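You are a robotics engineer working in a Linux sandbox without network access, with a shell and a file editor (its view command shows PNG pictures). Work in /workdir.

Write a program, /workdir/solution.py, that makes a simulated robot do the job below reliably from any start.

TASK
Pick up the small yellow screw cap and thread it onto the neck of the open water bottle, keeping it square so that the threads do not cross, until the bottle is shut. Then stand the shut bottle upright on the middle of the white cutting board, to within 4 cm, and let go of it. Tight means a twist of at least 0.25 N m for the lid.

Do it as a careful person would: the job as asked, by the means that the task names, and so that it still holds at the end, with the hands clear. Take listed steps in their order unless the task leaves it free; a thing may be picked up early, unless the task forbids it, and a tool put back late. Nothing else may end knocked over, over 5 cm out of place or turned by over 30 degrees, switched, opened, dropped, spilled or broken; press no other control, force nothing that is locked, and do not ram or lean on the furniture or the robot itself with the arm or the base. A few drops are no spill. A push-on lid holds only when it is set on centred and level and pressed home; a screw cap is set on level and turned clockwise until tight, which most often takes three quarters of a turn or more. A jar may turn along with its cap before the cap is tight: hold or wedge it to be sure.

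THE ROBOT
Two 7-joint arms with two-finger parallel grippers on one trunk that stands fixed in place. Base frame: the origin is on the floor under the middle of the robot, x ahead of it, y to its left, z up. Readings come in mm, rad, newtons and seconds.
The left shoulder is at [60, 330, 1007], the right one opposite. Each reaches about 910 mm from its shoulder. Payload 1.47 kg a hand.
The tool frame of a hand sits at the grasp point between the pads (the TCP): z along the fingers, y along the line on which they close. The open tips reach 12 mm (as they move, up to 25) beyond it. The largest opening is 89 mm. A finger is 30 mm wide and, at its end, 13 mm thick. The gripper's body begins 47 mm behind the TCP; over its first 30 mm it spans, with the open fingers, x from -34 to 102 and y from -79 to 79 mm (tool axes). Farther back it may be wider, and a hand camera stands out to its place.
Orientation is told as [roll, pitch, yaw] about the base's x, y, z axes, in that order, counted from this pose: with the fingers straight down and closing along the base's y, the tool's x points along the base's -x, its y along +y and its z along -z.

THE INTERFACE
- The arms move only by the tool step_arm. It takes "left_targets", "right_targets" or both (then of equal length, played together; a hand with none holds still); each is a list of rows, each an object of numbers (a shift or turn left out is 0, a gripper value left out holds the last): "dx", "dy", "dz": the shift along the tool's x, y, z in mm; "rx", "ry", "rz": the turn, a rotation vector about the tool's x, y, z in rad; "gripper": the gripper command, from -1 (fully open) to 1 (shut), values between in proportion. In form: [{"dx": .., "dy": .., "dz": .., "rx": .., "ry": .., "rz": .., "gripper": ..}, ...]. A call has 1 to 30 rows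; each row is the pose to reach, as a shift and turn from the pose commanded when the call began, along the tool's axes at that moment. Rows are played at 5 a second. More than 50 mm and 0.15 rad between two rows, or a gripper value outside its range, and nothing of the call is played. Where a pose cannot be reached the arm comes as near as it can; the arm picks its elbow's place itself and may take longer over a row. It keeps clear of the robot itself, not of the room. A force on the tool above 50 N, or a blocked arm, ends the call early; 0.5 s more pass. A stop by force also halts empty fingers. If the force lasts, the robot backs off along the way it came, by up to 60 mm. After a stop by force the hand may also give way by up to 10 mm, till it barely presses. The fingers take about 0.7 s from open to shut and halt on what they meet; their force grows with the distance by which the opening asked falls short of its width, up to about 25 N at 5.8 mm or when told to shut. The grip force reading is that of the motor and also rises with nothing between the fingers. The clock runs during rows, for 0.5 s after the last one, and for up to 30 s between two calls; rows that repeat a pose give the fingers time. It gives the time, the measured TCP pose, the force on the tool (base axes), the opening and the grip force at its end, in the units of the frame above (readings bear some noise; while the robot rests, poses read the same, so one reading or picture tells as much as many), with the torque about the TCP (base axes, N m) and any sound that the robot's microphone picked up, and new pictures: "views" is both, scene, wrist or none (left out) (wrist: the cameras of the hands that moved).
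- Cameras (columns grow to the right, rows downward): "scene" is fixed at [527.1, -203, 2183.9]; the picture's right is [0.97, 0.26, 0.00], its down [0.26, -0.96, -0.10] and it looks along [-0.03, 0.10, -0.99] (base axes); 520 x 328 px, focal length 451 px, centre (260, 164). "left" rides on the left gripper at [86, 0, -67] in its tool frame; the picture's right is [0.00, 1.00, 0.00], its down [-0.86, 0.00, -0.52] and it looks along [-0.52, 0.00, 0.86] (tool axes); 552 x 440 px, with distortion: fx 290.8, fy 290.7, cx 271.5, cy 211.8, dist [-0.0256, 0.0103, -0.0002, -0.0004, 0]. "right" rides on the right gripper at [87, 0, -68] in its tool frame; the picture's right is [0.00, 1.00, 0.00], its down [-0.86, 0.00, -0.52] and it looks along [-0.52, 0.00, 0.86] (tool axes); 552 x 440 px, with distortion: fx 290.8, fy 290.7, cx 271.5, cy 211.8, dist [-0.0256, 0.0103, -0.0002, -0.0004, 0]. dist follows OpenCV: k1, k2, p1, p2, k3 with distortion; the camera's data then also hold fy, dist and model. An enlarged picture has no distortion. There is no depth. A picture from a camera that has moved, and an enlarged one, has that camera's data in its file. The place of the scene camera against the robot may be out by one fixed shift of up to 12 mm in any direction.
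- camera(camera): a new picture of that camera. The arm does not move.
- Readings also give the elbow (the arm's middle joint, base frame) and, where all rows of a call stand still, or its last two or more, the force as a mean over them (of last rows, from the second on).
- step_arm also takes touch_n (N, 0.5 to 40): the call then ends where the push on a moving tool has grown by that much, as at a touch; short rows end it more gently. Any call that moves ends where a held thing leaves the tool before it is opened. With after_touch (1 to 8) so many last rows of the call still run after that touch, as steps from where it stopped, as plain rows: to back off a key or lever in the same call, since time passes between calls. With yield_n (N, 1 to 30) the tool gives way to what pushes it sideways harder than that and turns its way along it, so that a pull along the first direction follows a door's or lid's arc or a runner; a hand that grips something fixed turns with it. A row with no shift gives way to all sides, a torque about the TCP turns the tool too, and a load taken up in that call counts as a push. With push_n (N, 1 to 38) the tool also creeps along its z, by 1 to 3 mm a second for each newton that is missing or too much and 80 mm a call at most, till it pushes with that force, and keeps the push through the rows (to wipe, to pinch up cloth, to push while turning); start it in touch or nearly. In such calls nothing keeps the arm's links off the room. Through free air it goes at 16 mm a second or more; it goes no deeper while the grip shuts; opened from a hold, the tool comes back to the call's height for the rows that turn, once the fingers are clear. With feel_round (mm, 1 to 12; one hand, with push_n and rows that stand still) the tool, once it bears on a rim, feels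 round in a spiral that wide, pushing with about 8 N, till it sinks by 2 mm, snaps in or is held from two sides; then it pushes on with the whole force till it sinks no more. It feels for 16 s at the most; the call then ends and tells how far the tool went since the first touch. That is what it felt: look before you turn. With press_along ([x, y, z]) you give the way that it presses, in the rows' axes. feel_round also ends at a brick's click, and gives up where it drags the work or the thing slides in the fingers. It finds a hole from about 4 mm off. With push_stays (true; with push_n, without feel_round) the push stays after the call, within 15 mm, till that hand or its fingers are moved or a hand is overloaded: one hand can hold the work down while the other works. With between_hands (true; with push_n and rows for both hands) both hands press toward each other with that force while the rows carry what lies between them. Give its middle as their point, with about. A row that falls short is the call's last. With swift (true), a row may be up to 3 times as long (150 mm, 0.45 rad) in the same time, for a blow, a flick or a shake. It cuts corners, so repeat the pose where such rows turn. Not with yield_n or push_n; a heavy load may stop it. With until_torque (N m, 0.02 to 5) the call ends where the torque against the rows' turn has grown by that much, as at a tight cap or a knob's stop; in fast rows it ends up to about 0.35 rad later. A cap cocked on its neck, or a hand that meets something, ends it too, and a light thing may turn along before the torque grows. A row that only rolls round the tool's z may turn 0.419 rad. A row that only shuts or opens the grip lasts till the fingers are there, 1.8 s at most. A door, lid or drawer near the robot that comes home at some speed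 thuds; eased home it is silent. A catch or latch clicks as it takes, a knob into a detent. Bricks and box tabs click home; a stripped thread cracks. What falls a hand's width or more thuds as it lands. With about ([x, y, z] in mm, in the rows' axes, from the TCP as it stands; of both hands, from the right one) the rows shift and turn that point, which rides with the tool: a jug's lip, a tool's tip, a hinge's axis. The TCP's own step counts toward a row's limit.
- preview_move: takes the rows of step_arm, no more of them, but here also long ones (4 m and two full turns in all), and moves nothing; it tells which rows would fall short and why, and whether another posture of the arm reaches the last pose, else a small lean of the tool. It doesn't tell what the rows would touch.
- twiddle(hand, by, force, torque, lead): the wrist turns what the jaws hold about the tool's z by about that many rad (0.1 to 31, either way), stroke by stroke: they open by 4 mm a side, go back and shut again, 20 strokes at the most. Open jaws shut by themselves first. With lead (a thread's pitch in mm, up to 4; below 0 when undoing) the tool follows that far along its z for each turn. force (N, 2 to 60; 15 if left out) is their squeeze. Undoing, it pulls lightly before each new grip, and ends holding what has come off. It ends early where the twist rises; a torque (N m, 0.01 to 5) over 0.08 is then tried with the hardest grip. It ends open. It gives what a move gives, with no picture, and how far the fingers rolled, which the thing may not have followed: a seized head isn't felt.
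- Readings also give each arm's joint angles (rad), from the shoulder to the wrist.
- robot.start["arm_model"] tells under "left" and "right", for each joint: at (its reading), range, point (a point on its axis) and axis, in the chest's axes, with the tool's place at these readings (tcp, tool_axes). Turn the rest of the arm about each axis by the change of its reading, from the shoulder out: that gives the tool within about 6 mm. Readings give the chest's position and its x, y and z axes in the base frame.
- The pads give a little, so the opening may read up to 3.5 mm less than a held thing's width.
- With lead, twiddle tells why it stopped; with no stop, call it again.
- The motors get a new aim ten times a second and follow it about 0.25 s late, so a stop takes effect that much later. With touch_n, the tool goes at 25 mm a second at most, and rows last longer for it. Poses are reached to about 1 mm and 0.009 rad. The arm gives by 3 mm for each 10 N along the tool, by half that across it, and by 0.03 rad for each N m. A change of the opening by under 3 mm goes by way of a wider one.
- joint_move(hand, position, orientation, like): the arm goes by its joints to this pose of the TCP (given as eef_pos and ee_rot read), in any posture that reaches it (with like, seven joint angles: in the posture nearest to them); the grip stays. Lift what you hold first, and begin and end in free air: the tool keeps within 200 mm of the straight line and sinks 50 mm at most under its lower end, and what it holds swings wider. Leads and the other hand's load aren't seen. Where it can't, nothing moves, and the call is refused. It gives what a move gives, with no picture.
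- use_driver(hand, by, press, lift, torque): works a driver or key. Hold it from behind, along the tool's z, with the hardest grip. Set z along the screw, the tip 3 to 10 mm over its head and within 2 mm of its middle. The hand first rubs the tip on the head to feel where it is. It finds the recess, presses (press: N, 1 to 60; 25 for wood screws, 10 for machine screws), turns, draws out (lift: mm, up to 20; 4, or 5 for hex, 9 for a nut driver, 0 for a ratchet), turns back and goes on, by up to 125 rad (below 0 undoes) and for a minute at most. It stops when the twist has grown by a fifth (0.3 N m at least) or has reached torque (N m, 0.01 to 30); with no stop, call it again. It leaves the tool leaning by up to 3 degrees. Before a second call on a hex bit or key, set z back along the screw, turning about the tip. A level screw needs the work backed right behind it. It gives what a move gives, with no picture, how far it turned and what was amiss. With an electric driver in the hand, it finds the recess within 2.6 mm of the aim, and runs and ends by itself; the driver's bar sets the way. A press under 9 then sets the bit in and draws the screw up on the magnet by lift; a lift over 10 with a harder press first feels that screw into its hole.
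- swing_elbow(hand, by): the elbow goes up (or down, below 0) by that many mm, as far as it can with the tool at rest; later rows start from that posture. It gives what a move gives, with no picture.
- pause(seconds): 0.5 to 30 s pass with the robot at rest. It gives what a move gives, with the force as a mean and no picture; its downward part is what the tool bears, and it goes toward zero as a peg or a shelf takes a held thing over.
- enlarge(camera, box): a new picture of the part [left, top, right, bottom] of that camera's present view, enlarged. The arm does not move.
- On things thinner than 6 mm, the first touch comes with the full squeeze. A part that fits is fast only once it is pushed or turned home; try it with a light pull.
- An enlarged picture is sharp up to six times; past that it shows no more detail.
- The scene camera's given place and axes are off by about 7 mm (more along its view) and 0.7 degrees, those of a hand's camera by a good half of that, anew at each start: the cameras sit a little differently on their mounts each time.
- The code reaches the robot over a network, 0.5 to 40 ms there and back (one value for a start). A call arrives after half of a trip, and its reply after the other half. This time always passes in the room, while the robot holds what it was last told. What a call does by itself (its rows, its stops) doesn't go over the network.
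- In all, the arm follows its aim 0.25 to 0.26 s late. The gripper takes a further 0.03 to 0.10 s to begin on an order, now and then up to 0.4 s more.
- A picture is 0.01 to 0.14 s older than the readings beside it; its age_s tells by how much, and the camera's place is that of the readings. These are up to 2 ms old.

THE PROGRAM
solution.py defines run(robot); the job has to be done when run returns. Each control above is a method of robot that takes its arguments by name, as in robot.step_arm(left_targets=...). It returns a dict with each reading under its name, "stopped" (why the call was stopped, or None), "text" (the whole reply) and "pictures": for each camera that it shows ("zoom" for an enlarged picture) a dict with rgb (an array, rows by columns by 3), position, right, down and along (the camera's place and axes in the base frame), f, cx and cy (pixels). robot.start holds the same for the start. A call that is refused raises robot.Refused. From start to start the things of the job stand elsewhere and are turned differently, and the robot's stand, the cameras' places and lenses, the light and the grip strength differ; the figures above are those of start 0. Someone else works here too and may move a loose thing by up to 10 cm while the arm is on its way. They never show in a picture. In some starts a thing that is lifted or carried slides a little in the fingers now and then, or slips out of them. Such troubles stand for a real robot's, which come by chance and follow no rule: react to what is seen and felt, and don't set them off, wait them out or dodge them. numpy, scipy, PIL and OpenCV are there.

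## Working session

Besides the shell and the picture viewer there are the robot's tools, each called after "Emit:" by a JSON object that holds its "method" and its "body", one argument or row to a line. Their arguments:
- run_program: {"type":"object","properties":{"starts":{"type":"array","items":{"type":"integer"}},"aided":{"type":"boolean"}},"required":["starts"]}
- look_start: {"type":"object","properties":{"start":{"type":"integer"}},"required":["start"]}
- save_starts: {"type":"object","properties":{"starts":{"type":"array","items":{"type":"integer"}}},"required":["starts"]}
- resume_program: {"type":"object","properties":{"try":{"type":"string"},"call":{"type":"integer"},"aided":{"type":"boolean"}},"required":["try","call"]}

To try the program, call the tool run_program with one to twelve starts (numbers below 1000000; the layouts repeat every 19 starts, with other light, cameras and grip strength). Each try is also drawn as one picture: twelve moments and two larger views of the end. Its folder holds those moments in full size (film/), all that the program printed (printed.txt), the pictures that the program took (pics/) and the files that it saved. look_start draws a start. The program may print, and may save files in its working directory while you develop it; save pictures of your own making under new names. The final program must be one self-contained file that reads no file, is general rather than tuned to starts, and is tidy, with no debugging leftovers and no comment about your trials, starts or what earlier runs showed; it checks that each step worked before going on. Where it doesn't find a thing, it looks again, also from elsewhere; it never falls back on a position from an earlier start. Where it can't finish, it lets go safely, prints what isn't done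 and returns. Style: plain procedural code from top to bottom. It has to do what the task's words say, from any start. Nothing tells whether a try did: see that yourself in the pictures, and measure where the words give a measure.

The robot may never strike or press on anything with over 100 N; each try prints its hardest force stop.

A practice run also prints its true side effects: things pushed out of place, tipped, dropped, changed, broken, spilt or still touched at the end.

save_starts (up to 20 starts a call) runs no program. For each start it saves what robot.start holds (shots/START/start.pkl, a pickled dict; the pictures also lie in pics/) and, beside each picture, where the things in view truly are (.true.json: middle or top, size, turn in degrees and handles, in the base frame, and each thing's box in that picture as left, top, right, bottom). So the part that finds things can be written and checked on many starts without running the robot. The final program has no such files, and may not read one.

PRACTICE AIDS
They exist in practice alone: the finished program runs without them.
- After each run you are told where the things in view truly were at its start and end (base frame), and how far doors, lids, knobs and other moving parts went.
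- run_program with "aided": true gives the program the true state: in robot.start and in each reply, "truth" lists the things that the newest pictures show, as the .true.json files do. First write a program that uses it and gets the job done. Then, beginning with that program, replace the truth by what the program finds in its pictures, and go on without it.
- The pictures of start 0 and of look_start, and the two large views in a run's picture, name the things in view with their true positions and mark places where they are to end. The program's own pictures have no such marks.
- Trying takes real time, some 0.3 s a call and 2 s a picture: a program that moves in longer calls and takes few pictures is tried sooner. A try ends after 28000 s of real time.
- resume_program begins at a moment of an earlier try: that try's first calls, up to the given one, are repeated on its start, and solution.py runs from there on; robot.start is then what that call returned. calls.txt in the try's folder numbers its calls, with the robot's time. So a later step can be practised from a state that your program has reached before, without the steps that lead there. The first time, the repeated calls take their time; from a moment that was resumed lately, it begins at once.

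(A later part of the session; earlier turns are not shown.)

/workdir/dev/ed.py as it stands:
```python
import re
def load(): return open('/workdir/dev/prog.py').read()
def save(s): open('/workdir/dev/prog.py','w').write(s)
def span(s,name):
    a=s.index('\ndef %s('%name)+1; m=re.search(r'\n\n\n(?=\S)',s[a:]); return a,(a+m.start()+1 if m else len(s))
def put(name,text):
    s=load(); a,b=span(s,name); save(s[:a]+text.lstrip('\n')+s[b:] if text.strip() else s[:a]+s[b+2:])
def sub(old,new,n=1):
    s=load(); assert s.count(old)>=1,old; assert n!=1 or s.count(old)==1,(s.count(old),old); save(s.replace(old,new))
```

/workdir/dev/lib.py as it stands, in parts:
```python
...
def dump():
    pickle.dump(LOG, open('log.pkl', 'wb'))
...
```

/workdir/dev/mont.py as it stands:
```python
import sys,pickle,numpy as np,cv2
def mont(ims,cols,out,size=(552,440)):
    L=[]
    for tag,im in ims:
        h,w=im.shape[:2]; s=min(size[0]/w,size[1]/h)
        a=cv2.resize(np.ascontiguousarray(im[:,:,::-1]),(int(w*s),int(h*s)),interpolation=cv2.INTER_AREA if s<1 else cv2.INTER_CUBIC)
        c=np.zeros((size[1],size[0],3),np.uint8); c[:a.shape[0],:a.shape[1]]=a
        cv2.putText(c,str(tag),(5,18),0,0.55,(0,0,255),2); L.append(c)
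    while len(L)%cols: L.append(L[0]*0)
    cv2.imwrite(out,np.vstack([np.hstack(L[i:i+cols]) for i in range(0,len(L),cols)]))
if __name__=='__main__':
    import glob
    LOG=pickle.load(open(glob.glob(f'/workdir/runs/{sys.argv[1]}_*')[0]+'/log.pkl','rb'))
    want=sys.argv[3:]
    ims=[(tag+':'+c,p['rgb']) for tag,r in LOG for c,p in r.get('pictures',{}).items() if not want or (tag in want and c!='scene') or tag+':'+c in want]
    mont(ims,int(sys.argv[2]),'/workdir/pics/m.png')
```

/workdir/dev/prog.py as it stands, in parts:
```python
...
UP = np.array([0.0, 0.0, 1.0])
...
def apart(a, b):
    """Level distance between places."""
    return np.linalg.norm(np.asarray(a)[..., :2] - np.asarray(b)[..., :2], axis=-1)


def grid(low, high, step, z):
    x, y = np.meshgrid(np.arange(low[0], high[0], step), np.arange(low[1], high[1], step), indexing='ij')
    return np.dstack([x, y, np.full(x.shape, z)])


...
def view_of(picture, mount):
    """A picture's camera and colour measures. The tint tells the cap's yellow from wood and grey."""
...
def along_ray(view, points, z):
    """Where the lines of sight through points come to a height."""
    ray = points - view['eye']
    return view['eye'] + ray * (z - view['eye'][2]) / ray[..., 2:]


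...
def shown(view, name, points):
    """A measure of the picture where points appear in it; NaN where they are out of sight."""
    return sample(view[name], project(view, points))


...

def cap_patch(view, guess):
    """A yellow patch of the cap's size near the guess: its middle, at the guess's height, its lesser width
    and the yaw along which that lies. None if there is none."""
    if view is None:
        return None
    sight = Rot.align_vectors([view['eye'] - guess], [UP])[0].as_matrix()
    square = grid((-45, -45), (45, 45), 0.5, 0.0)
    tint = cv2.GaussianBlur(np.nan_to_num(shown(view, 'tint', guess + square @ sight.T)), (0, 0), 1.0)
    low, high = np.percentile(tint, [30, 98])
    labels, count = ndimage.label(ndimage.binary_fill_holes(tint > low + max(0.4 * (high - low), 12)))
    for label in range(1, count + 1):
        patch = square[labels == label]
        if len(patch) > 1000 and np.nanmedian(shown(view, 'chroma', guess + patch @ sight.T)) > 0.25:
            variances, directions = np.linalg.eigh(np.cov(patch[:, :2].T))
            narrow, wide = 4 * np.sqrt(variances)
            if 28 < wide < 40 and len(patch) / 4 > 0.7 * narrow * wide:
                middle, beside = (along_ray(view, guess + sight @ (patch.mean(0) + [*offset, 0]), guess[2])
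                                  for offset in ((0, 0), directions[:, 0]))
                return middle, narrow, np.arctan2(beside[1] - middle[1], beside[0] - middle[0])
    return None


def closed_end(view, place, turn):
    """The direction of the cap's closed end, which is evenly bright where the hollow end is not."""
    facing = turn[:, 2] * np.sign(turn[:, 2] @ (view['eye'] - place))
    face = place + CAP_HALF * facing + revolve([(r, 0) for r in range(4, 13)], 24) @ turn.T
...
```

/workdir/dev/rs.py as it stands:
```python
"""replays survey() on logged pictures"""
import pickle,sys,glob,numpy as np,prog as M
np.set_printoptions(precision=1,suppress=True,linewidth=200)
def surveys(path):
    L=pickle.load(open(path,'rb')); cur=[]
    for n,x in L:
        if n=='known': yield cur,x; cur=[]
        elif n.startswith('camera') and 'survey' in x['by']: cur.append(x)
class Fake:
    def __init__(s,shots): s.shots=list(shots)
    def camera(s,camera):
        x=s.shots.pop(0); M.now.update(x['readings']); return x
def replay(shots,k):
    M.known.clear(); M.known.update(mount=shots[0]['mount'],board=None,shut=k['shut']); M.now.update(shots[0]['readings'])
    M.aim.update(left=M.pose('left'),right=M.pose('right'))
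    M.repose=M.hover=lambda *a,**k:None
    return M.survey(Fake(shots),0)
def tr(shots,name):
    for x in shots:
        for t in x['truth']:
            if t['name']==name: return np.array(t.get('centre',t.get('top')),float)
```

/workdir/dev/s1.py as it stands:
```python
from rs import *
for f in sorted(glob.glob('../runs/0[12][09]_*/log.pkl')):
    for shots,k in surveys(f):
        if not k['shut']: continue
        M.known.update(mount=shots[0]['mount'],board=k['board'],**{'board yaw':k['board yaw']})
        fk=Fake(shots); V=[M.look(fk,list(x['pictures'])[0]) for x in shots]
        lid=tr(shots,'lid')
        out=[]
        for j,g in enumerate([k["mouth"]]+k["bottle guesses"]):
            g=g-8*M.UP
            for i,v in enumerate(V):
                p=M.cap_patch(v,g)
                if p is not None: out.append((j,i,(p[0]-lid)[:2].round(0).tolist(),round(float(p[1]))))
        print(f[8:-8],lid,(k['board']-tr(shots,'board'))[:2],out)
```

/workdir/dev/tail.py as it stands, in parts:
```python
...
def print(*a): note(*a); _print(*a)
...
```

Emit:
{"method": "run_program", "body": {
  "starts": [100,101,102,103,104,105],
  "aided": true
}}

```text
start 100: the program ran to its end; ended at 692 s after 265 calls; force stops 0; side effects: none; picture: runs/024_start100/film.png
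truly, at the start (base frame, mm): water bottle middle [498.0, 76.0, 848.0], turned 150.0 degrees; board top [689.0, -255.0, 751.0], turned -179.0 degrees
truly, at the end (base frame, mm): water bottle middle [688.0, -249.0, 857.0], turned 146.0 degrees; lid middle [688.0, -249.0, 961.0], turned 90.0 degrees; part-peeled melon middle [734.0, 155.0, 794.0], turned 157.0 degrees; data lead plug middle [656.0, 345.0, 745.0], turned -179.0 degrees; power lead plug middle [673.0, 368.0, 745.0], turned 157.0 degrees; red lead middle [635.0, 380.0, 745.0]; lead sleeve middle [595.0, 383.0, 745.0], turned -177.0 degrees; tool rest middle [741.0, -29.0, 761.0], turned -179.0 degrees
The bottle is shut and stands on the middle of the board.

start 101: the program ran to its end; ended at 529 s after 187 calls; force stops 0; side effects: none; picture: runs/024_start101/film.png
truly, at the start (base frame, mm): water bottle middle [542.0, 179.0, 848.0], turned 8.0 degrees; board top [539.0, -265.0, 751.0], turned -175.0 degrees; lid middle [600.0, 100.0, 748.0], turned 180.0 degrees
truly, at the end (base frame, mm): water bottle middle [544.0, -262.0, 857.0], turned 16.0 degrees; board top [539.0, -265.0, 751.0], turned -175.0 degrees; lid middle [544.0, -262.0, 961.0], turned 8.0 degrees; part-peeled melon middle [734.0, 155.0, 794.0], turned 157.0 degrees; data lead plug middle [656.0, 345.0, 745.0], turned -179.0 degrees; power lead plug middle [673.0, 368.0, 745.0], turned 157.0 degrees; red lead middle [635.0, 380.0, 745.0]; tool rest middle [741.0, -29.0, 761.0], turned -179.0 degrees; lead sleeve middle [595.0, 383.0, 745.0], turned -177.0 degrees; plastic board middle [539.0, -265.0, 745.0], turned -175.0 degrees
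The bottle is shut and stands on the middle of the board.

start 102: the program ran to its end; ended at 410 s after 157 calls; force stops 0; side effects: none; picture: runs/024_start102/film.png
truly, at the start (base frame, mm): water bottle middle [501.0, 118.0, 848.0], turned -14.0 degrees; board top [701.0, -168.0, 751.0], turned 161.0 degrees
truly, at the end (base frame, mm): water bottle middle [700.0, -162.0, 857.0], turned -34.0 degrees; board top [701.0, -168.0, 751.0], turned 161.0 degrees; part-peeled melon middle [784.0, 255.0, 794.0], turned 157.0 degrees; lid middle [700.0, -162.0, 961.0], turned -34.0 degrees; tool rest middle [791.0, 71.0, 761.0], turned -179.0 degrees; data lead plug middle [706.0, 445.0, 745.0], turned -179.0 degrees
The bottle is shut and stands on the middle of the board.

start 103: the program ran to its end; ended at 538 s after 208 calls; force stops 0; side effects: none; picture: runs/024_start103/film.png
truly, at the start (base frame, mm): water bottle middle [576.0, 149.0, 848.0], turned 8.0 degrees; board top [672.0, -171.0, 751.0], turned 166.0 degrees; lid middle [650.0, 200.0, 748.0], turned -180.0 degrees
truly, at the end (base frame, mm): water bottle middle [677.0, -164.0, 857.0], turned -2.0 degrees; board top [672.0, -171.0, 751.0], turned 166.0 degrees; part-peeled melon middle [784.0, 255.0, 794.0], turned 157.0 degrees; lid middle [677.0, -164.0, 961.0], turned 61.0 degrees; tool rest middle [791.0, 72.0, 761.0], turned -179.0 degrees; data lead plug middle [706.0, 445.0, 745.0], turned -179.0 degrees
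The bottle is shut and stands on the middle of the board.

start 104: the program ran to its end; ended at 759 s after 288 calls; force stops 0; side effects: none; picture: runs/024_start104/film.png
truly, at the start (base frame, mm): water bottle middle [426.0, -59.0, 846.0], turned -15.0 degrees; board top [630.0, -200.0, 752.0], turned -90.0 degrees
truly, at the end (base frame, mm): water bottle middle [632.0, -201.0, 858.0], turned -27.0 degrees; board top [630.0, -200.0, 752.0], turned -90.0 degrees; lid middle [632.0, -201.0, 962.0], turned 25.0 degrees; part-peeled melon middle [734.0, 205.0, 794.0], turned 157.0 degrees; tool rest middle [741.0, 21.0, 761.0], turned -179.0 degrees; data lead plug middle [656.0, 395.0, 745.0], turned -179.0 degrees; power lead plug middle [673.0, 418.0, 745.0], turned 157.0 degrees; red lead middle [635.0, 430.0, 745.0]; lead sleeve middle [595.0, 433.0, 745.0], turned -177.0 degrees
The bottle is shut and stands on the middle of the board.

start 105: the program ran to its end; ended at 514 s after 192 calls; force stops 0; side effects: none; picture: runs/024_start105/film.png
truly, at the start (base frame, mm): water bottle middle [501.0, 115.0, 848.0], turned 103.0 degrees; board top [559.0, -225.0, 751.0], turned -170.0 degrees
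truly, at the end (base frame, mm): water bottle middle [438.0, 164.0, 848.0], turned 117.0 degrees; board top [559.0, -225.0, 751.0], turned -170.0 degrees; part-peeled melon middle [734.0, 205.0, 794.0], turned 156.0 degrees; data lead plug middle [656.0, 395.0, 745.0], turned -179.0 degrees; power lead plug middle [673.0, 418.0, 745.0], turned 157.0 degrees; red lead middle [635.0, 430.0, 745.0]; lead sleeve middle [595.0, 433.0, 745.0], turned -177.0 degrees; tool rest middle [741.0, 21.0, 761.0], turned -179.0 degrees
Not done: shutting the bottle and standing it on the board (the cap could not be screwed on).
```

```bash
cd /workdir; cat > dev/brief.sh <<'E'
#!/bin/sh
# brief.sh RUNDIR [pattern]
grep -v "fit \|bears\|> line_up\|< lower\|leave_bottle\|< put_cap\|< seat_cap\|carrying_height 35\|carrying_height 25" /workdir/runs/$1/dbg.txt | sed 's/the force on the tool changed by as much as was asked.*/touch/; s/  */ /g' | cut -c1-${2:-150}
E
for s in 105 104; do echo == $s; sh dev/brief.sh 024_start$s | sed -n '/grasp_bottle True/,$p' | grep -v "step_arm\|cap_patch (\|> examine\|< examine" | head -120; done
```

```text
== 105
 < grasp_bottle True
 > fetch_cap (([604. 148. 753.], [620. 280. 753.], [492. 152. 753.])) t62
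 closed_end ratio 0.96 [0. 0. 1.] lie {'tilt': 0}
 > pick_cap ([600.45 149.3 747.4 ], 3.95, -0.44, (3, 0, 25)) t64
 < pick_cap False
 < fetch_cap False
 < cap_rise None
 > survey (0) t83
 < survey True
 board [ 560. -224. 751.] bottle ([500. 116. 954.]) cap ([ 604. -348. 763.], [600. 148. 753.], [ 660. -336. 763.], [336. 64. 753.]) obst 1601
 > fetch_cap (([ 604. -348. 763.], [600. 148. 753.], [ 660. -336. 763.], [336. 64. 753.])) t98
 #46 SHORT left [ 466.46 -176.58 1005. ] [ 497.6 -108.3 1021.9] q [ 1.44 0.88 -1.3 1.1 0.84 1.68 -0.65]
 < cap_patch None
 closed_end ratio 0.96 [0. 0. 1.] lie {'tilt': 0}
 > make_room ([600.31 149.49 747.4 ], <function fetch_cap.<locals>.<lambda> at) t111
 < make_room None
 > pick_cap ([600.31 149.49 747.4 ], 3.95, -0.44, (3, 0, 25)) t111
 < pick_cap False
 < fetch_cap False
 < cap_rise None
 > survey (1) t158
 < survey True
 board [ 560. -224. 751.] bottle ([500. 116. 954.]) cap ([600. 148. 753.], [464. 116. 753.]) obst 1509
 > fetch_cap (([600. 148. 753.], [464. 116. 753.])) t181
 closed_end ratio 0.94 [0. 0. 1.] {'tilt': 0}
 > make_room ([600.24 149.47 747.4 ], <function fetch_cap.<locals>.<lambda> at) t189
 > carry_bottle ([440. 160. 741.], arr(1517, 3)) t194
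 [true] water bottle [500. 115. 873.] tilt 0
 [true] water bottle [441. 161. 873.] tilt 0
 [true] water bottle [439. 162. 850.] tilt 0
 < carry_bottle True
 < make_room None
 > pick_cap ([600.24 149.47 747.4 ], 1.15, 0.00, (0, 0, 20.00)) t208
 [true] lid [601. 147. 987.] tilt 1
 < pick_cap True
 < fetch_cap True
 > seat_cap (1.90) t231
 [true] lid [440. 162. 988.] tilt 1
 [true] lid [440. 163. 976.] tilt 1
 < line_up 19.62
 [true] lid [439. 163. 966.] tilt 1
 < line_up 19.17
 [true] lid [436. 169. 982.] tilt 14
 < line_up 35.04
 [true] lid [438. 170. 964.] tilt 14
 [true] lid [369. 351. 746.] tilt 180
 < cap_rise None
 > survey (2) t246
 #97 SHORT left [ 390. -90. 1150.] [ 387.4 -62.4 1150.7] q [ 1.27 0.19 -0.47 1.3 0.08 1.67 -2.02]
 < survey True
 board [ 556. -220. 751.] bottle ([440. 164. 954.], [440. 44. 954.]) cap ([364. 344. 753.]) obst 1870
 > fetch_cap (([364. 344. 753.])) t261
 closed_end ratio 0.51 [-0. -0. -1.] {'tilt': 180}
 > pick_cap ([368.82 350.01 747.4 ], 0.35, -0.44, (3, 0, 25)) t272
 < cap_patch None
 < pick_cap False
 < fetch_cap False
 < cap_rise None
 > survey (3) t300
 < survey True
 board [ 560. -224. 751.] bottle ([440. 164. 954.]) cap ([ 604. -348. 763.], [ 664. -336. 763.], [372. 344. 753.]) obst 1611
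 > fetch_cap (([ 604. -348. 763.], [ 664. -336. 763.], [372. 344. 753.])) t322
 #122 SHORT left [ 466.46 -176.58 1005. ] [ 494.1 -112.9 1019.4] q [ 0.84 0.54 -0.06 1.16 0.03 1.45 -0.21]
 < cap_patch None
 < cap_patch None
 #124 SHORT left [ 435.43 95.95 1005.23] [ 492.2 -112.7 1008.3] q [ 0.84 0.52 -0.07 1.21 0.04 1.41 -0.13]
 < cap_patch None
 < fetch_cap False
 #126 SHORT left [ 439.6 163.01 1005. ] [ 491.9 -112.6 1008. ] q [ 0.84 0.52 -0.07 1.21 0.04 1.41 -0.13]
 < cap_rise None
 > survey (4) t335
 < survey True
 board [ 560. -224. 751.] bottle ([440. 160. 954.]) cap ([420. 152. 753.], [376. 348. 753.], [384. 180. 753.]) obst 1493
 > fetch_cap (([420. 152. 753.], [376. 348. 753.], [384. 180. 753.])) t348
 < cap_patch None
 closed_end ratio 0.48 [-0. -0. -1.] {'tilt': 180}
 > pick_cap ([368.8 350.1 747.4], 0.35, -0.44, (3, 0, 25)) t370
 < cap_patch None
 < pick_cap False
 < fetch_cap False
 < cap_rise None
 > survey (5) t398
 [true] water bottle [441. 163. 848.] tilt 0
 #150 SHORT left [ 390. -90. 1150.] [ 387.5 -62.5 1151. ] q [ 0.99 0.17 -0.13 1.3 0.02 1.67 -1.98]
 < survey True
 board [ 556. -224. 751.] bottle ([440. 164. 954.]) cap ([364. 344. 753.]) obst 1872
 > fetch_cap (([364. 344. 753.])) t412
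 closed_end ratio 0.53 [-0. -0. -1.] {'tilt': 180}
 > pick_cap ([368.78 349.84 747.4 ], 0.35, -0.44, (3, 0, 25)) t422
 < cap_patch None
 < pick_cap False
 < fetch_cap False
 < cap_rise None
 > survey (6) t449
 < survey True
 board [ 560. -224. 751.] bottle ([440. 164. 954.]) cap ([ 604. -348. 763.], [ 660. -336. 763.], [368. 344. 753.]) obst 1607
 > fetch_cap (([ 604. -348. 763.], [ 660. -336. 763.], [368. 344. 753.])) t472
 #175 SHORT left [ 466.46 -176.58 1005. ] [ 495.6 -119.8 1019.5] q [ 0.83 0.57 -0.04 1.11 0.02 1.46 -0.24]
 < cap_patch None
 < cap_patch None
 #177 SHORT left [ 431.26 95.72 1004.73] [ 489.7 -137.5 1003.1] q [ 0.84 0.59 -0.02 1.11 0.02 1.43 -0.24]
 < cap_patch None
 < fetch_cap False
 #179 SHORT left [ 439.6 163.01 1005. ] [ 489.7 -137.6 1003.3] q [ 0.84 0.59 -0.02 1.11 0.02 1.43 -0.24]
 < cap_rise None
 > survey (7) t485
 #180 SHORT left [ 470. 270. 1140.] [ 496. -113.8 1001.9] q [ 0.82 0.55 -0.03 1.18 0. 1.42 -0.32]
 [true] water bottle [438. 165. 849.] tilt 0
 < survey True
 board [ 560. -224. 751.] bottle ([440. 164. 954.], [412. 0. 954.]) cap ([ 696. -332. 763.], [416. 156. 753.], [380. 352. 753.], [756. 356. 753.]) obs
 Not done: shutting the bottle and standing it on the board (the cap could not be screwed on).
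 end t 514.3
== 104
 < grasp_bottle True
 > fetch_cap (([604. 156. 753.], [ 664. -384. 763.], [ 472. -340. 753.], [ 608. -348. 763.])) t62
 closed_end ratio 0.95 [0. 0. 1.] lie {'tilt': 0}
 > pick_cap ([600.91 149.84 747.4 ], 0.35, -0.44, (3, 0, 25)) t65
 [true] lid [601. 150. 982.] tilt 0
 < pick_cap True
 > put_cap (1.13, (3, 0, 25)) t92
 [true] lid [468. 265. 980.] tilt 25
 [true] lid [475. 245. 916.] tilt 90
 [true] lid [475. 245. 769.] tilt 90
 [true] lid [476. 245. 758.] tilt 90
 closed_end ratio 0.88 [-0.32 0.95 -0. ] lie {'tilt': 90}
 > pick_cap ([478.04 244.65 756.8 ], 1.90, -0.44, (-11, 0, 21.30)) t123
 [true] lid [480. 244. 991.] tilt 90
 < pick_cap True
 > put_cap (1.13, (-11, 0, 21.30)) t148
 [true] lid [468. 266. 987.] tilt 115
 [true] lid [476. 243. 919.] tilt 180
 [true] lid [474. 246. 748.] tilt 180
 closed_end ratio 0.44 [-0. -0. -1.] {'tilt': 180}
 > pick_cap ([475.35 245.29 747.4 ], 0.35, -0.44, (3, 0, 25)) t172
 < pick_cap False
 < fetch_cap False
 < cap_rise None
 > survey (0) t206
 < survey True
 board [ 628. -200. 751.] bottle ([432. -60. 954.]) cap ([ 660. -388. 763.], [ 608. -352. 763.], [468. 240. 753.], [392. -56. 753.]) obst 1672
 > fetch_cap (([ 660. -388. 763.], [ 608. -352. 763.], [468. 240. 753.], [392. -56. 753.])) t221
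 < cap_patch None
 < cap_patch None
 closed_end ratio 0.49 [-0. -0. -1.] {'tilt': 180}
 > pick_cap ([472.88 244.82 747.4 ], 0.35, -0.44, (3, 0, 25)) t236
 [true] lid [471. 246. 749.] tilt 180
 [true] lid [471. 247. 983.] tilt 180
 < pick_cap True
 > put_cap (1.13, (3, 0, 25)) t264
 [true] lid [463. 376. 981.] tilt 155
 [true] lid [561. 311. 748.] tilt 180
 < cap_patch None
 < fetch_cap False
 < cap_rise None
 > survey (1) t288
 < survey True
 board [ 628. -200. 751.] bottle ([428. -60. 954.]) cap ([552. 312. 753.], [ 440. -100. 753.]) obst 1561
 > fetch_cap (([552. 312. 753.], [ 440. -100. 753.])) t303
 closed_end ratio 0.45 [-0. -0. -1.] {'tilt': 180}
 > pick_cap ([561.7 310.31 747.4 ], 0.35, -0.44, (3, 0, 25)) t312
 [true] lid [559. 311. 983.] tilt 177
 < pick_cap True
 > put_cap (1.13, (3, 0, 25)) t340
 [true] lid [459. 274. 983.] tilt 158
 [true] lid [464. 258. 919.] tilt 93
 [true] lid [463. 257. 771.] tilt 93
 [true] lid [463. 258. 761.] tilt 93
 [true] lid [460. 258. 758.] tilt 90
 closed_end ratio 0.58 [ 0.33 -0.94 0. ] {'tilt': 90}
 > pick_cap ([461.37 257.88 756.8 ], 1.91, -0.44, (-11, 0, 21.30)) t370
 [true] lid [461. 261. 991.] tilt 91
 < pick_cap True
 > put_cap (1.13, (-11, 0, 21.30)) t396
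 [true] lid [456. 277. 986.] tilt 65
 [true] lid [428. 371. 748.] tilt 0
 < cap_patch None
 < fetch_cap False
 < cap_rise None
 > survey (2) t416
 < survey True
 board [ 632. -200. 751.] bottle ([428. -60. 954.]) cap ([ 624. -388. 763.], [ 560. -388. 763.], [432. 372. 753.], [688. 272. 753.]) obst 1655
 > fetch_cap (([ 624. -388. 763.], [ 560. -388. 763.], [432. 372. 753.], [688. 272. 753.])) t432
 < cap_patch None
 < cap_patch None
 closed_end ratio 0.98 [0. 0. 1.] {'tilt': 0}
 > pick_cap ([428.88 371.45 747.4 ], 0.35, 0.00, (0, 0, 20.00)) t448
 [true] lid [429. 372. 987.] tilt 1
 < pick_cap True
 < fetch_cap True
 > seat_cap (2.60) t475
 [true] lid [415. 279. 748.] tilt 180
 < line_up None
 < cap_rise None
 > survey (3) t481
 < survey True
 board [ 632. -200. 751.] bottle ([428. -60. 954.]) cap ([ 660. -388. 763.], [ 604. -352. 763.], [420. 280. 753.], [384. -60. 753.]) obst 1679
 > fetch_cap (([ 660. -388. 763.], [ 604. -352. 763.], [420. 280. 753.], [384. -60. 753.])) t502
 < cap_patch None
 < cap_patch None
 closed_end ratio 0.47 [-0. -0. -1.] {'tilt': 180}
 > pick_cap ([415.52 279.01 747.4 ], 0.35, -0.44, (3, 0, 25)) t519
 [true] lid [414. 279. 983.] tilt 180
 < pick_cap True
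 > put_cap (1.13, (3, 0, 25)) t547
 [true] lid [527. 263. 982.] tilt 155
 [true] lid [524. 246. 919.] tilt 90
 [true] lid [524. 245. 772.] tilt 90
 [true] lid [524. 246. 761.] tilt 90
 [true] lid [521. 248. 758.] tilt 90
 closed_end ratio 0.59 [-0.16 -0.99 0. ] {'tilt': 90}
 > pick_cap ([521.64 248.6 756.8 ], 1.41, -0.44, (-11, 0, 21.30)) t577
 [true] lid [520. 247. 989.] tilt 90
 < pick_cap True
 > put_cap (1.13, (-11, 0, 21.30)) t602
 [true] lid [527. 265. 988.] tilt 65
 [true] lid [525. 245. 923.] tilt 0
 [true] lid [524. 244. 775.] tilt 0
 [true] lid [524. 245. 753.] tilt 0
 [true] lid [525. 245. 748.] tilt 0
 closed_end ratio 0.98 [0. 0. 1.] {'tilt': 0}
 > pick_cap ([525.53 245.77 747.4 ], 0.35, 0.00, (0, 0, 20.00)) t632
 [true] lid [523. 246. 987.] tilt 1
 < pick_cap True
 < fetch_cap True
 > seat_cap (3.30) t660
 [true] lid [475. 93. 988.] tilt 1
 [true] lid [427. -60. 989.] tilt 1
 [true] lid [426. -59. 974.] tilt 1
 < line_up 15.50
 [true] lid [426. -58. 965.] tilt 1
 < line_up 15.45
 < line_up 15.39
 [true] lid [426. -59. 953.] tilt 0
```

```bash
cd /workdir; cat dev/show.py; for s in 100 101 102 103 104 105; do echo == $s; sh dev/brief.sh 024_start$s | grep -B4 "pick_cap False" | grep -v "^--" | grep -v "< examine\|closed_end"; done
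```

```text
import sys,pickle,glob,numpy as np,cv2
from mont import mont
def log(run,start): return pickle.load(open(f'/workdir/runs/{int(run):03d}_start{start}/log.pkl','rb'))
def pic(r): return list(r['pictures'].values())[0]
def true(r,name):
    t=[t for t in r.get('truth',[]) if t['name']==name]
    return np.array(t[0].get('centre',t[0].get('top')),float) if t else None
def pics(L,by): return [(t,r) for t,r in L if t!='known' and any(b in r['by'] for b in by.split(','))]
if __name__=='__main__':
    run,starts,by=sys.argv[1:4]; sl=slice(*[int(x) if x else None for x in (sys.argv[4] if len(sys.argv)>4 else ':').split(':')])
    ims=[(f'{s} {t[6:]} {r["by"][-2][:9]}',pic(r)['rgb']) for s in starts.split(',') for t,r in pics(log(run,s),by)[sl]]
    cols=int(sys.argv[5]) if len(sys.argv)>5 else 5
    mont(ims,cols,'/workdir/pics/m.png',(1800//cols,1440//cols))
== 100
 < carry_bottle True
 < make_room None
 > pick_cap ([389.16 53.49 747.4 ], 0.35, -0.44, (3, 0, 25)) t372
 < cap_patch None
 < pick_cap False
== 101
 > pick_cap ([523.24 354.35 747.4 ], 0.35, 0.00, (0, 0, 20.00)) t324
 < cap_patch ([522.2 353.54 747.4 ], 32.10, -1.70)
 [true] lid [429. 348. 765.] tilt 41
 < pick_cap False
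== 102
== 103
== 104
 > pick_cap ([475.35 245.29 747.4 ], 0.35, -0.44, (3, 0, 25)) t172
 < cap_patch ([476.1 246.94 747.4 ], 27.95, -2.80)
 #80 step_arm left [469.1, 244.3, 950.4] w 0.0 F [0.4, -0.2, 0.6] stopped in row 8 (left hand): the held thing left the tool; the commanded pose is no
 < pick_cap False
== 105
 > pick_cap ([600.45 149.3 747.4 ], 3.95, -0.44, (3, 0, 25)) t64
 #35 step_arm left [607.2, 157.3, 818.5] w 50.0 F [0.3, 0.1, 0.8] stopped in row 7 (left hand): touch
 < pick_cap False
 > make_room ([600.31 149.49 747.4 ], <function fetch_cap.<locals>.<lambda> at) t111
 < make_room None
 > pick_cap ([600.31 149.49 747.4 ], 3.95, -0.44, (3, 0, 25)) t111
 #51 step_arm left [607.3, 156.9, 819.0] w 49.8 F [-0.4, -0.2, 0.8] stopped in row 7 (left hand): touch
 < pick_cap False
 > pick_cap ([368.82 350.01 747.4 ], 0.35, -0.44, (3, 0, 25)) t272
 < cap_patch None
 < pick_cap False
 > pick_cap ([368.8 350.1 747.4], 0.35, -0.44, (3, 0, 25)) t370
 < cap_patch None
 < pick_cap False
 > pick_cap ([368.78 349.84 747.4 ], 0.35, -0.44, (3, 0, 25)) t422
 < cap_patch None
 < pick_cap False
```

```bash
cd /workdir/dev; python show.py 24 105,100 pick_cap : 5
```

```text
(no output)
```

View /workdir/pics/m.png

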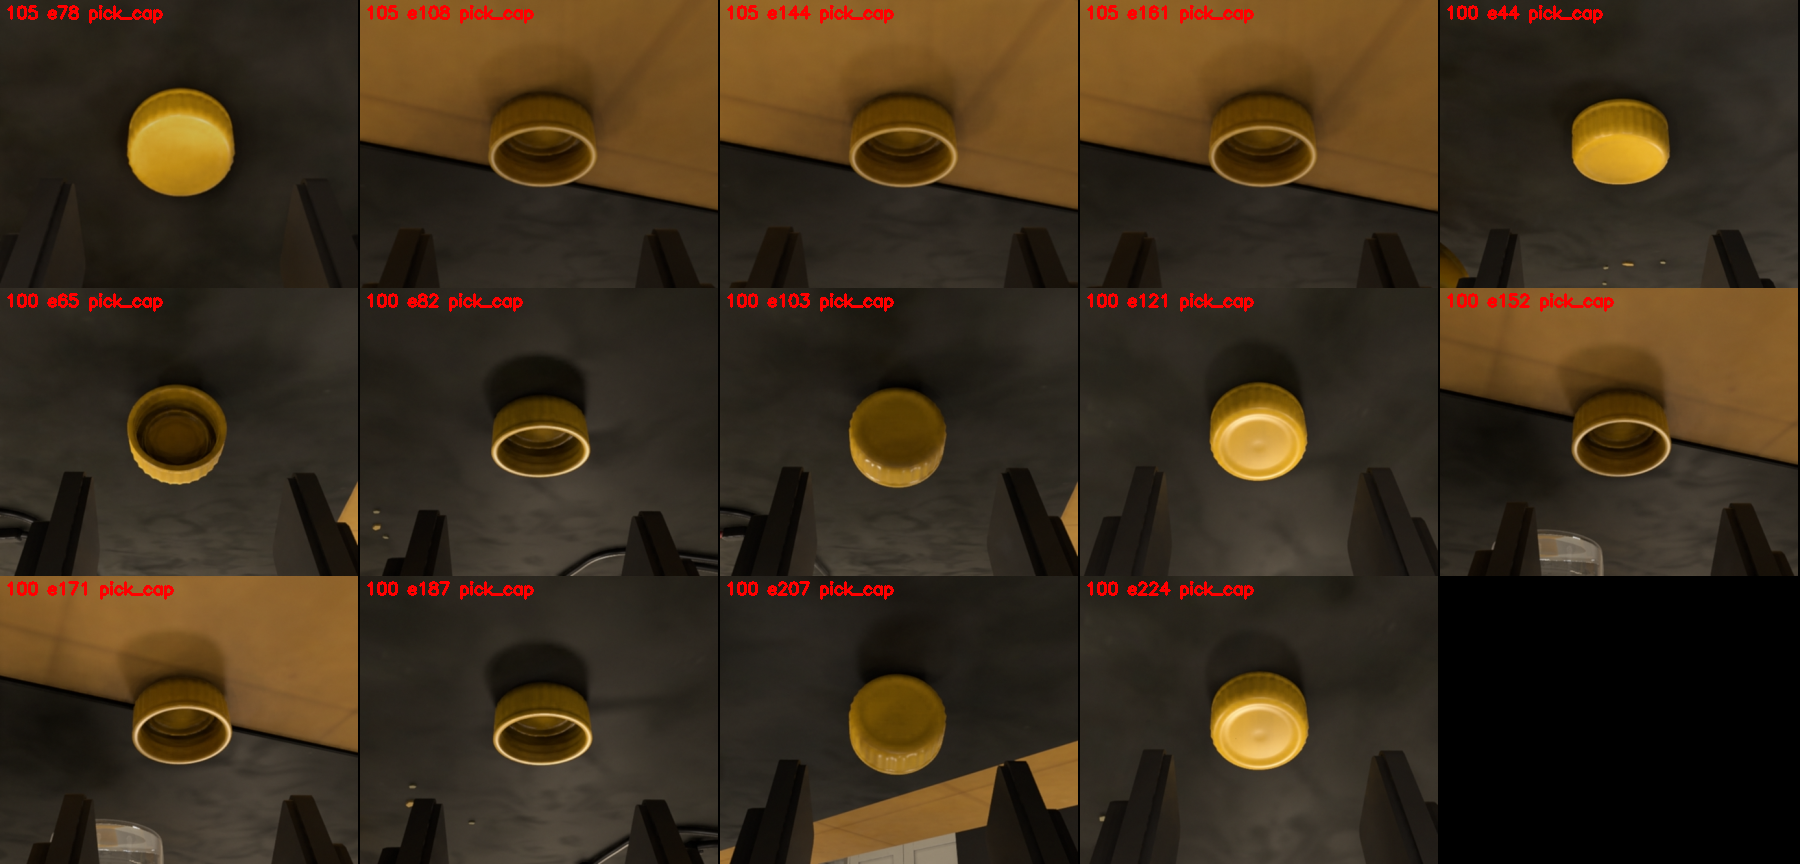

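```bash
cd /workdir/dev; cat > capset.py <<'E'
import pickle,glob,numpy as np,prog as M
def items(pat='../runs/0[12]*/log.pkl'):
    for f in sorted(glob.glob(pat)):
        if int(f.split('/')[2][:3])<19: continue
        try: L=pickle.load(open(f,'rb'))
        except Exception: continue
        for n,x in L:
            if n.startswith('enlarge') and ('pick_cap' in x['by'] or 'examine_cap' in x['by']):
                t=[t for t in x['truth'] if t['name']=='lid']
                yield f.split('/')[2]+' '+n[7:], x, (t[0] if t else None)
if __name__=='__main__':
    D=list(items()); pickle.dump(D,open('capset.pkl','wb')); print(len(D))
E
python capset.py; cat > c1.py <<'E'
import pickle,numpy as np,cv2,prog as M
from mont import mont
D=pickle.load(open('capset.pkl','rb')); ims=[]
for n,x,t in D:
    if n in ('024_start105 108','024_start100 152','024_start100 171','024_start100 65','024_start105 103','024_start100 147'):
        p=x['pictures']['zoom']; v=M.view_of(p,x['mount'])
        g=lambda a,lo,hi:cv2.applyColorMap((np.clip((cv2.GaussianBlur(a,(0,0),2)-lo)/(hi-lo),0,1)*255).astype(np.uint8),cv2.COLORMAP_JET)[...,::-1]
        ims+=[(n,p['rgb']),('tint -10..60',g(v['tint'],-10,60)),('chroma 0..1',g(v['chroma'],0,1))]
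mont(ims,6,'/workdir/pics/m.png',(300,240))
E
python c1.py
```

```text
147
```

View /workdir/pics/m.png

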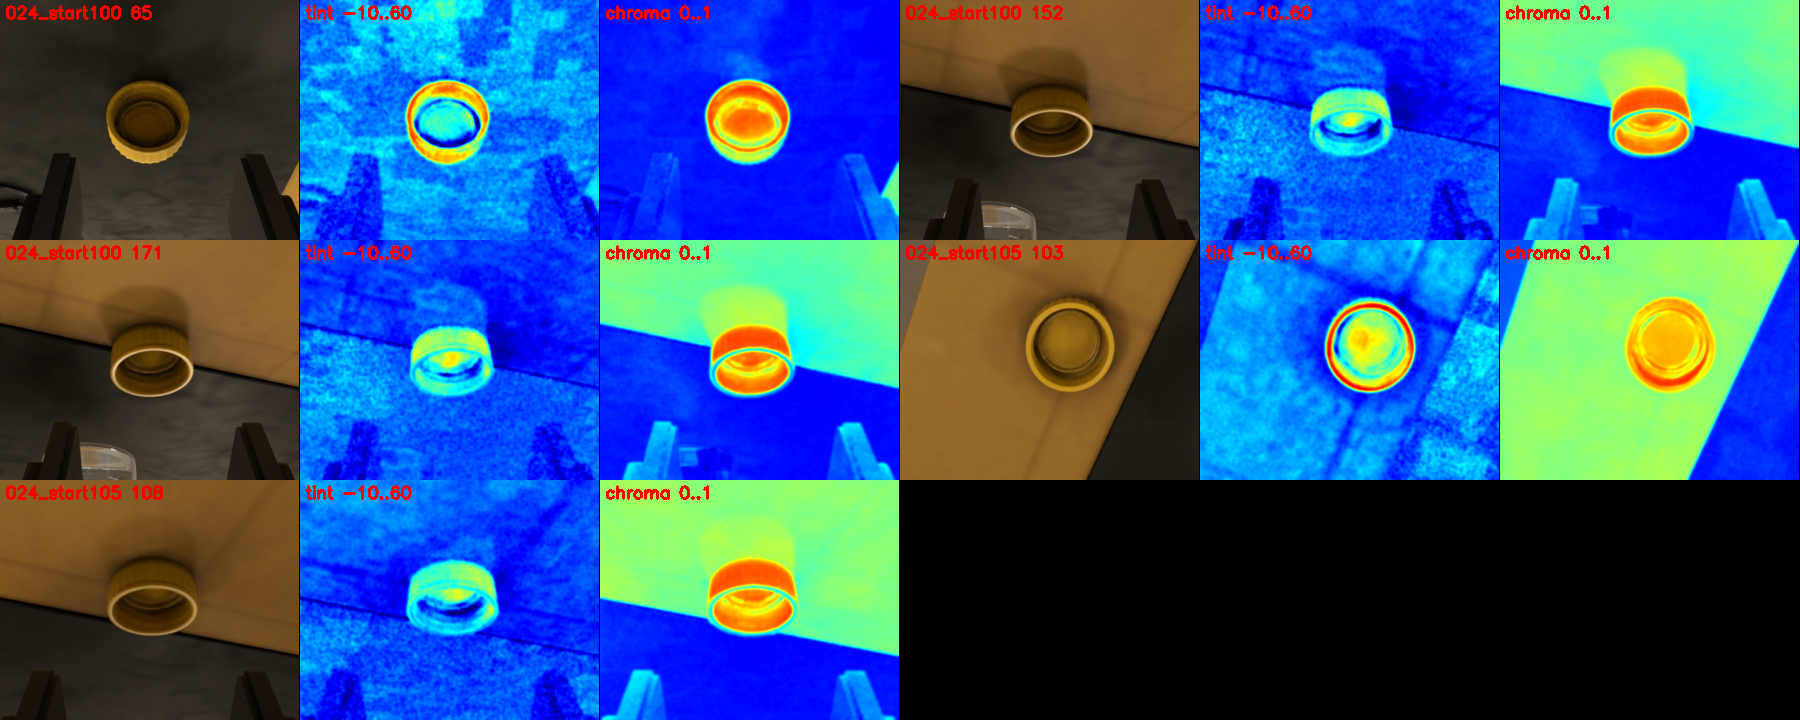

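```bash
cd /workdir/dev; cp prog.py prog_old.py; python - <<'E'
from ed import *
put('cap_patch','''
def cap_patch(view, guess):
    """A yellow patch of the cap's size near the guess: its middle, at the guess's height, its lesser width
    and the yaw along which that lies. None if there is none."""
    if view is None:
        return None
    sight = Rot.align_vectors([view['eye'] - guess], [UP])[0].as_matrix()
    square = grid((-45, -45), (45, 45), 0.5, 0.0)
    tint, chroma = (np.nan_to_num(shown(view, name, guess + square @ sight.T)) for name in ('tint', 'chroma'))
    colour = cv2.GaussianBlur(tint + 100 * np.maximum(chroma - 0.3, 0), (0, 0), 1.0)
    colour = ndimage.grey_closing(colour, 5)
    low, high = np.percentile(colour, [30, 98])
    for share in (0.4, 0.55, 0.7):
        labels, count = ndimage.label(ndimage.binary_fill_holes(colour > low + max(share * (high - low), 12)))
        for patch in (labels == label for label in range(1, count + 1)):
            points = square[patch]
            if len(points) > 1000 and np.median(chroma[patch]) > 0.25:
                variances, directions = np.linalg.eigh(np.cov(points[:, :2].T))
                narrow, wide = 4 * np.sqrt(variances)
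                if 28 < wide < 36 and len(points) / 4 > 0.76 * narrow * wide:
                    middle, beside = (along_ray(view, guess + sight @ (points.mean(0) + [*offset, 0]), guess[2])
                                      for offset in ((0, 0), directions[:, 0]))
                    return middle, narrow, np.arctan2(beside[1] - middle[1], beside[0] - middle[0])
    return None
''')
E
cat > c2.py <<'E'
import pickle,numpy as np,prog as M,prog_old as O,sys
np.set_printoptions(precision=1,suppress=True,linewidth=200)
D=pickle.load(open('capset.pkl','rb')); E={M:[],O:[]}
for n,x,t in D:
    p=x['pictures']['zoom']; v=M.view_of(p,x['mount']); h,w=v['bright'].shape
    ray=v['axes']@np.r_[(np.array([w/2,h/2])-v['middle'])/v['f'],1]
    c=None if t is None else np.array(t['centre'],float); z=748. if c is None or c[2]>770 else c[2]
    g=M.along_ray(v,v['eye']+ray,z); vis=c is not None and M.apart(c,g)<28 and c[2]<770
    out=[]; bad=False
    for m in (O,M):
        r=m.cap_patch(v,g)
        if r is None: out.append(None); bad|=vis
        elif not vis: out.append(('FALSE',r[1].round())); bad=True
        else: e=M.apart(r[0],c); E[m].append(e); out.append((e.round(1),r[1].round())); bad|=e>2.6
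    if bad: print(n,x['by'][-2],t and t['tilt'],vis,out)
for m in E: print(len(E[m]),np.mean(E[m]),np.max(E[m]))
E
python c2.py 2>&1 | sed 's/np.float64//g'; python s1.py | cut -c1-150 | head -30
```

```text
020_start5 44 pick_cap 0 True [((2.7), (32.0)), ((2.8), (32.0))]
020_start7 36 pick_cap 0 True [((2.8), (33.0)), ((2.8), (33.0))]
024_start100 44 pick_cap 0 True [((2.6), (30.0)), ((2.7), (30.0))]
024_start100 65 pick_cap 90 True [((2.6), (34.0)), ((3.0), (34.0))]
024_start100 77 examine_cap 180 False [('FALSE', (33.0)), ('FALSE', (33.0))]
024_start100 121 pick_cap 0 True [((2.6), (33.0)), ((2.8), (33.0))]
024_start100 152 pick_cap 175 True [None, ((2.4), (29.0))]
024_start100 171 pick_cap 175 True [((2.0), (29.0)), ((3.1), (30.0))]
024_start100 224 pick_cap 0 True [((2.6), (33.0)), ((2.9), (32.0))]
024_start101 44 pick_cap 0 True [((2.3), (28.0)), ((2.7), (28.0))]
024_start101 64 pick_cap 88 True [((2.5), (31.0)), ((2.9), (31.0))]
024_start101 95 examine_cap 90 True [((0.9), (16.0)), None]
024_start101 97 examine_cap 90 True [((2.5), (28.0)), ((2.7), (28.0))]
024_start102 36 pick_cap 0 True [((2.9), (30.0)), ((3.1), (30.0))]
024_start102 57 pick_cap 90 True [((2.3), (34.0)), ((2.9), (34.0))]
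024_start103 101 examine_cap 180 False [('FALSE', (32.0)), ('FALSE', (33.0))]
024_start104 227 pick_cap 90 True [((3.5), (32.0)), ((3.0), (32.0))]
024_start105 78 pick_cap 0 True [((2.6), (33.0)), ((2.6), (33.0))]
024_start105 108 pick_cap 180 True [None, ((1.9), (28.0))]
024_start105 125 examine_cap 180 True [None, None]
024_start105 144 pick_cap 180 True [None, ((2.2), (29.0))]
024_start105 161 pick_cap 180 True [None, ((2.1), (28.0))]
024_start105 178 examine_cap 180 True [None, None]
136 1.2744895423676563 3.096756238979542
133 1.2027406527235966 3.5175363008665506
019_start0 [ 740. -216.  961.] [-1.  1.] [(0, 0, [10.0, -4.0], 29), (4, 0, [10.0, -4.0], 29)]
019_start0 [ 740. -216.  961.] [-1. -3.] [(1, 0, [11.0, -1.0], 29)]
019_start18 [ 627. -201.  962.] [-6.  0.] [(0, 0, [0.0, 1.0], 31), (2, 0, [0.0, 1.0], 32), (2, 2, [-5.0, -1.0], 27)]
019_start18 [ 627. -201.  962.] [-6.  4.] [(2, 0, [-2.0, 3.0], 32)]
019_start18 [ 627. -201.  962.] [-6.  0.] [(4, 0, [3.0, 0.0], 30)]
019_start18 [ 627. -201.  962.] [-6.  0.] [(2, 0, [-1.0, 2.0], 31)]
019_start3 [ 628. -250.  962.] [-2. -2.] [(0, 0, [-1.0, 1.0], 32), (0, 2, [2.0, -7.0], 33), (1, 0, [-1.0, 1.0], 32), (1, 2, [2.0, -7.0], 33)]
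019_start4 [ 721. -166.  961.] [-4.  1.] [(0, 0, [10.0, 6.0], 31)]
019_start4 [ 721. -166.  961.] [-4.  1.] [(1, 0, [7.0, 7.0], 31)]
020_start1 [ 680. -245.  961.] [-2. -1.] [(0, 0, [14.0, -3.0], 31), (0, 2, [-3.0, -3.0], 32), (1, 0, [14.0, -3.0], 28), (1, 2, [-3.0, -3.0], 31)]
020_start10 [ 556. -227.  961.] [1. 1.] [(0, 0, [1.0, -6.0], 26), (0, 2, [2.0, -1.0], 31), (1, 0, [1.0, -6.0], 26), (1, 2, [2.0, -1.0], 30)]
020_start11 [ 503. -207.  961.] [-2.  6.] [(0, 0, [-4.0, 5.0], 31), (1, 0, [-4.0, 5.0], 31), (3, 0, [-4.0, 5.0], 31)]
020_start12 [ 631. -199.  962.] [2. 4.] [(0, 0, [5.0, 4.0], 31), (0, 2, [2.0, 1.0], 32), (1, 0, [5.0, 4.0], 31), (1, 2, [2.0, 1.0], 31)]
020_start13 [ 628. -254.  962.] [ 2. -2.] [(0, 0, [10.0, -6.0], 33), (0, 2, [4.0, -4.0], 32), (1, 0, [10.0, -6.0], 33), (1, 2, [4.0, -4.0], 32)]
020_start17 [ 705. -200.  961.] [-1.  7.] [(0, 0, [16.0, 6.0], 32), (3, 0, [16.0, 6.0], 32)]
020_start18 [ 628. -201.  962.] [-2.  4.] [(0, 0, [0.0, 2.0], 32), (2, 0, [0.0, 2.0], 32)]
020_start5 [ 693. -251.  961.] [-1.  3.] [(0, 0, [8.0, -5.0], 28), (1, 0, [9.0, -6.0], 28)]
020_start6 [ 517. -322.  961.] [-2.  1.] []
020_start6 [ 508. -312.  961.] [-6. -7.] [(2, 0, [-3.0, -11.0], 33)]
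020_start6 [ 508. -312.  961.] [-2.  1.] []
020_start6 [ 508. -312.  961.] [-2.  1.] [(2, 0, [-2.0, -14.0], 32)]
020_start7 [ 709. -170.  961.] [3. 0.] [(0, 0, [15.0, -4.0], 31), (0, 2, [1.0, -7.0], 19), (2, 0, [15.0, -4.0], 32)]
020_start8 [ 668. -167.  961.] [-4.  3.] [(0, 0, [-0.0, 2.0], 32), (2, 0, [-0.0, 2.0], 32)]
020_start9 [ 628. -208.  962.] [-2.  0.] [(0, 0, [4.0, -5.0], 33), (1, 0, [4.0, -5.0], 33)]
```

```bash
cd /workdir/dev; python - <<'E'
from ed import *
sub("28 < wide < 36 and len(points) / 4 > 0.76","28 < wide < 39 and len(points) / 4 > 0.73")
E
sed -i 's/bad|=e>2.6/bad|=e>3.1/' c2.py; python c2.py 2>&1 | sed 's/np.float64//g'; sed -i 's/g=g-8/g=g-4/' s1.py; python s1.py | cut -c1-110; sh brief.sh 024_start105 >/dev/null; sed -n '/seat_cap (1.90)/,/< seat_cap/p' ../runs/024_start105/dbg.txt | cut -c1-170; python show.py 24 105 line_up : 3
```

```text
024_start100 77 examine_cap 180 False [('FALSE', (33.0)), ('FALSE', (33.0))]
024_start100 152 pick_cap 175 True [None, ((5.3), (33.0))]
024_start103 101 examine_cap 180 False [('FALSE', (32.0)), ('FALSE', (33.0))]
024_start104 227 pick_cap 90 True [((3.5), (32.0)), ((3.0), (32.0))]
024_start105 108 pick_cap 180 True [None, ((4.9), (31.0))]
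024_start105 125 examine_cap 180 True [None, None]
024_start105 144 pick_cap 180 True [None, ((2.2), (29.0))]
024_start105 161 pick_cap 180 True [None, ((3.9), (31.0))]
024_start105 178 examine_cap 180 True [None, None]
137 1.3281708323368442 5.281209492795576
133 1.2027406527235966 3.5175363008665506
019_start0 [ 740. -216.  961.] [-1.  1.] [(0, 0, [3.0, -3.0], 33), (0, 2, [-52.0, -13.0], 19), (4, 0, [4.0, -3
019_start0 [ 740. -216.  961.] [-1. -3.] [(1, 0, [3.0, -2.0], 34)]
019_start18 [ 627. -201.  962.] [-6.  0.] [(0, 0, [-4.0, 2.0], 31), (0, 2, [-8.0, 1.0], 31), (2, 0, [-4.0, 2.0
019_start18 [ 627. -201.  962.] [-6.  4.] [(2, 0, [-6.0, 2.0], 32)]
019_start18 [ 627. -201.  962.] [-6.  0.] [(2, 2, [-282.0, -63.0], 21), (4, 0, [-2.0, 1.0], 29)]
019_start18 [ 627. -201.  962.] [-6.  0.] [(2, 0, [-6.0, 2.0], 31), (2, 2, [-9.0, 1.0], 30), (4, 2, [-86.0, -5
019_start3 [ 628. -250.  962.] [-2. -2.] [(0, 0, [-5.0, 2.0], 31), (0, 2, [-2.0, -4.0], 33), (1, 0, [-5.0, 2.0
019_start4 [ 721. -166.  961.] [-4.  1.] [(0, 0, [4.0, 5.0], 30)]
019_start4 [ 721. -166.  961.] [-4.  1.] [(1, 0, [1.0, 5.0], 34), (1, 2, [-10.0, 7.0], 26)]
020_start1 [ 680. -245.  961.] [-2. -1.] [(0, 0, [9.0, -2.0], 31), (0, 2, [-8.0, 0.0], 31), (1, 0, [9.0, -2.0]
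020_start10 [ 556. -227.  961.] [1. 1.] [(0, 0, [-2.0, -5.0], 30), (0, 2, [-2.0, 1.0], 31), (1, 0, [-2.0, -5.0
020_start11 [ 503. -207.  961.] [-2.  6.] [(0, 0, [-7.0, 5.0], 31), (1, 0, [-7.0, 5.0], 30), (3, 0, [-7.0, 5.0
020_start12 [ 631. -199.  962.] [2. 4.] [(0, 0, [-0.0, 4.0], 31), (0, 2, [-3.0, 3.0], 32), (1, 0, [-0.0, 4.0],
020_start13 [ 628. -254.  962.] [ 2. -2.] [(0, 0, [5.0, -6.0], 32), (0, 2, [-0.0, -1.0], 32), (1, 0, [5.0, -5.
020_start17 [ 705. -200.  961.] [-1.  7.] [(0, 0, [10.0, 6.0], 35), (3, 0, [10.0, 6.0], 36)]
020_start18 [ 628. -201.  962.] [-2.  4.] [(0, 0, [-4.0, 2.0], 31), (0, 2, [-8.0, 2.0], 31), (2, 0, [-4.0, 2.0
020_start5 [ 693. -251.  961.] [-1.  3.] [(0, 0, [3.0, -5.0], 31), (1, 0, [3.0, -5.0], 31)]
020_start6 [ 517. -322.  961.] [-2.  1.] []
020_start6 [ 508. -312.  961.] [-6. -7.] [(0, 0, [-4.0, -18.0], 17), (2, 0, [-5.0, -10.0], 33)]
020_start6 [ 508. -312.  961.] [-2.  1.] [(1, 2, [-2.0, 3.0], 28)]
020_start6 [ 508. -312.  961.] [-2.  1.] [(2, 0, [-5.0, -12.0], 31)]
020_start7 [ 709. -170.  961.] [3. 0.] [(0, 0, [9.0, -4.0], 31), (0, 2, [-4.0, -6.0], 19), (2, 0, [9.0, -4.0],
020_start8 [ 668. -167.  961.] [-4.  3.] [(0, 0, [-5.0, 2.0], 31), (2, 0, [-6.0, 2.0], 33)]
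020_start9 [ 628. -208.  962.] [-2.  0.] [(0, 0, [-1.0, -5.0], 32), (0, 2, [-3.0, 0.0], 34), (1, 0, [-1.0, -5.
 > seat_cap (1.90) t231
     [true] lid [440. 162. 988.] tilt 1
   > line_up (20) t233
       fit ring [439.73 162.72 954.  ] tilt0.0 share 0.68
       fit cap [439.59 163.03 985.26] tilt1.4 share 0.58
       fit cap [439.8  162.5  985.88] tilt0.2 share 0.53
       [true] lid [440. 163. 976.] tilt 1
   < line_up 19.62
   > line_up (11) t235
       fit ring [439.6  162.82 954.  ] tilt0.0 share 0.64
       fit cap [439.1  164.93 972.97] tilt3.0 share 0.53
       fit cap [439.48 163.44 974.53] tilt0.2 share 0.57
       [true] lid [439. 163. 966.] tilt 1
   < line_up 19.17
   > line_up (11) t237
       fit ring [439.6  163.01 954.  ] tilt0.0 share 0.65
       fit cap [440.24 161.25 947.94] tilt13.7 share 0.42
       [true] lid [436. 169. 982.] tilt 14
   < line_up 35.04
     [true] lid [438. 170. 964.] tilt 14
   < lower False
     [true] lid [369. 351. 746.] tilt 180
 < seat_cap None
```

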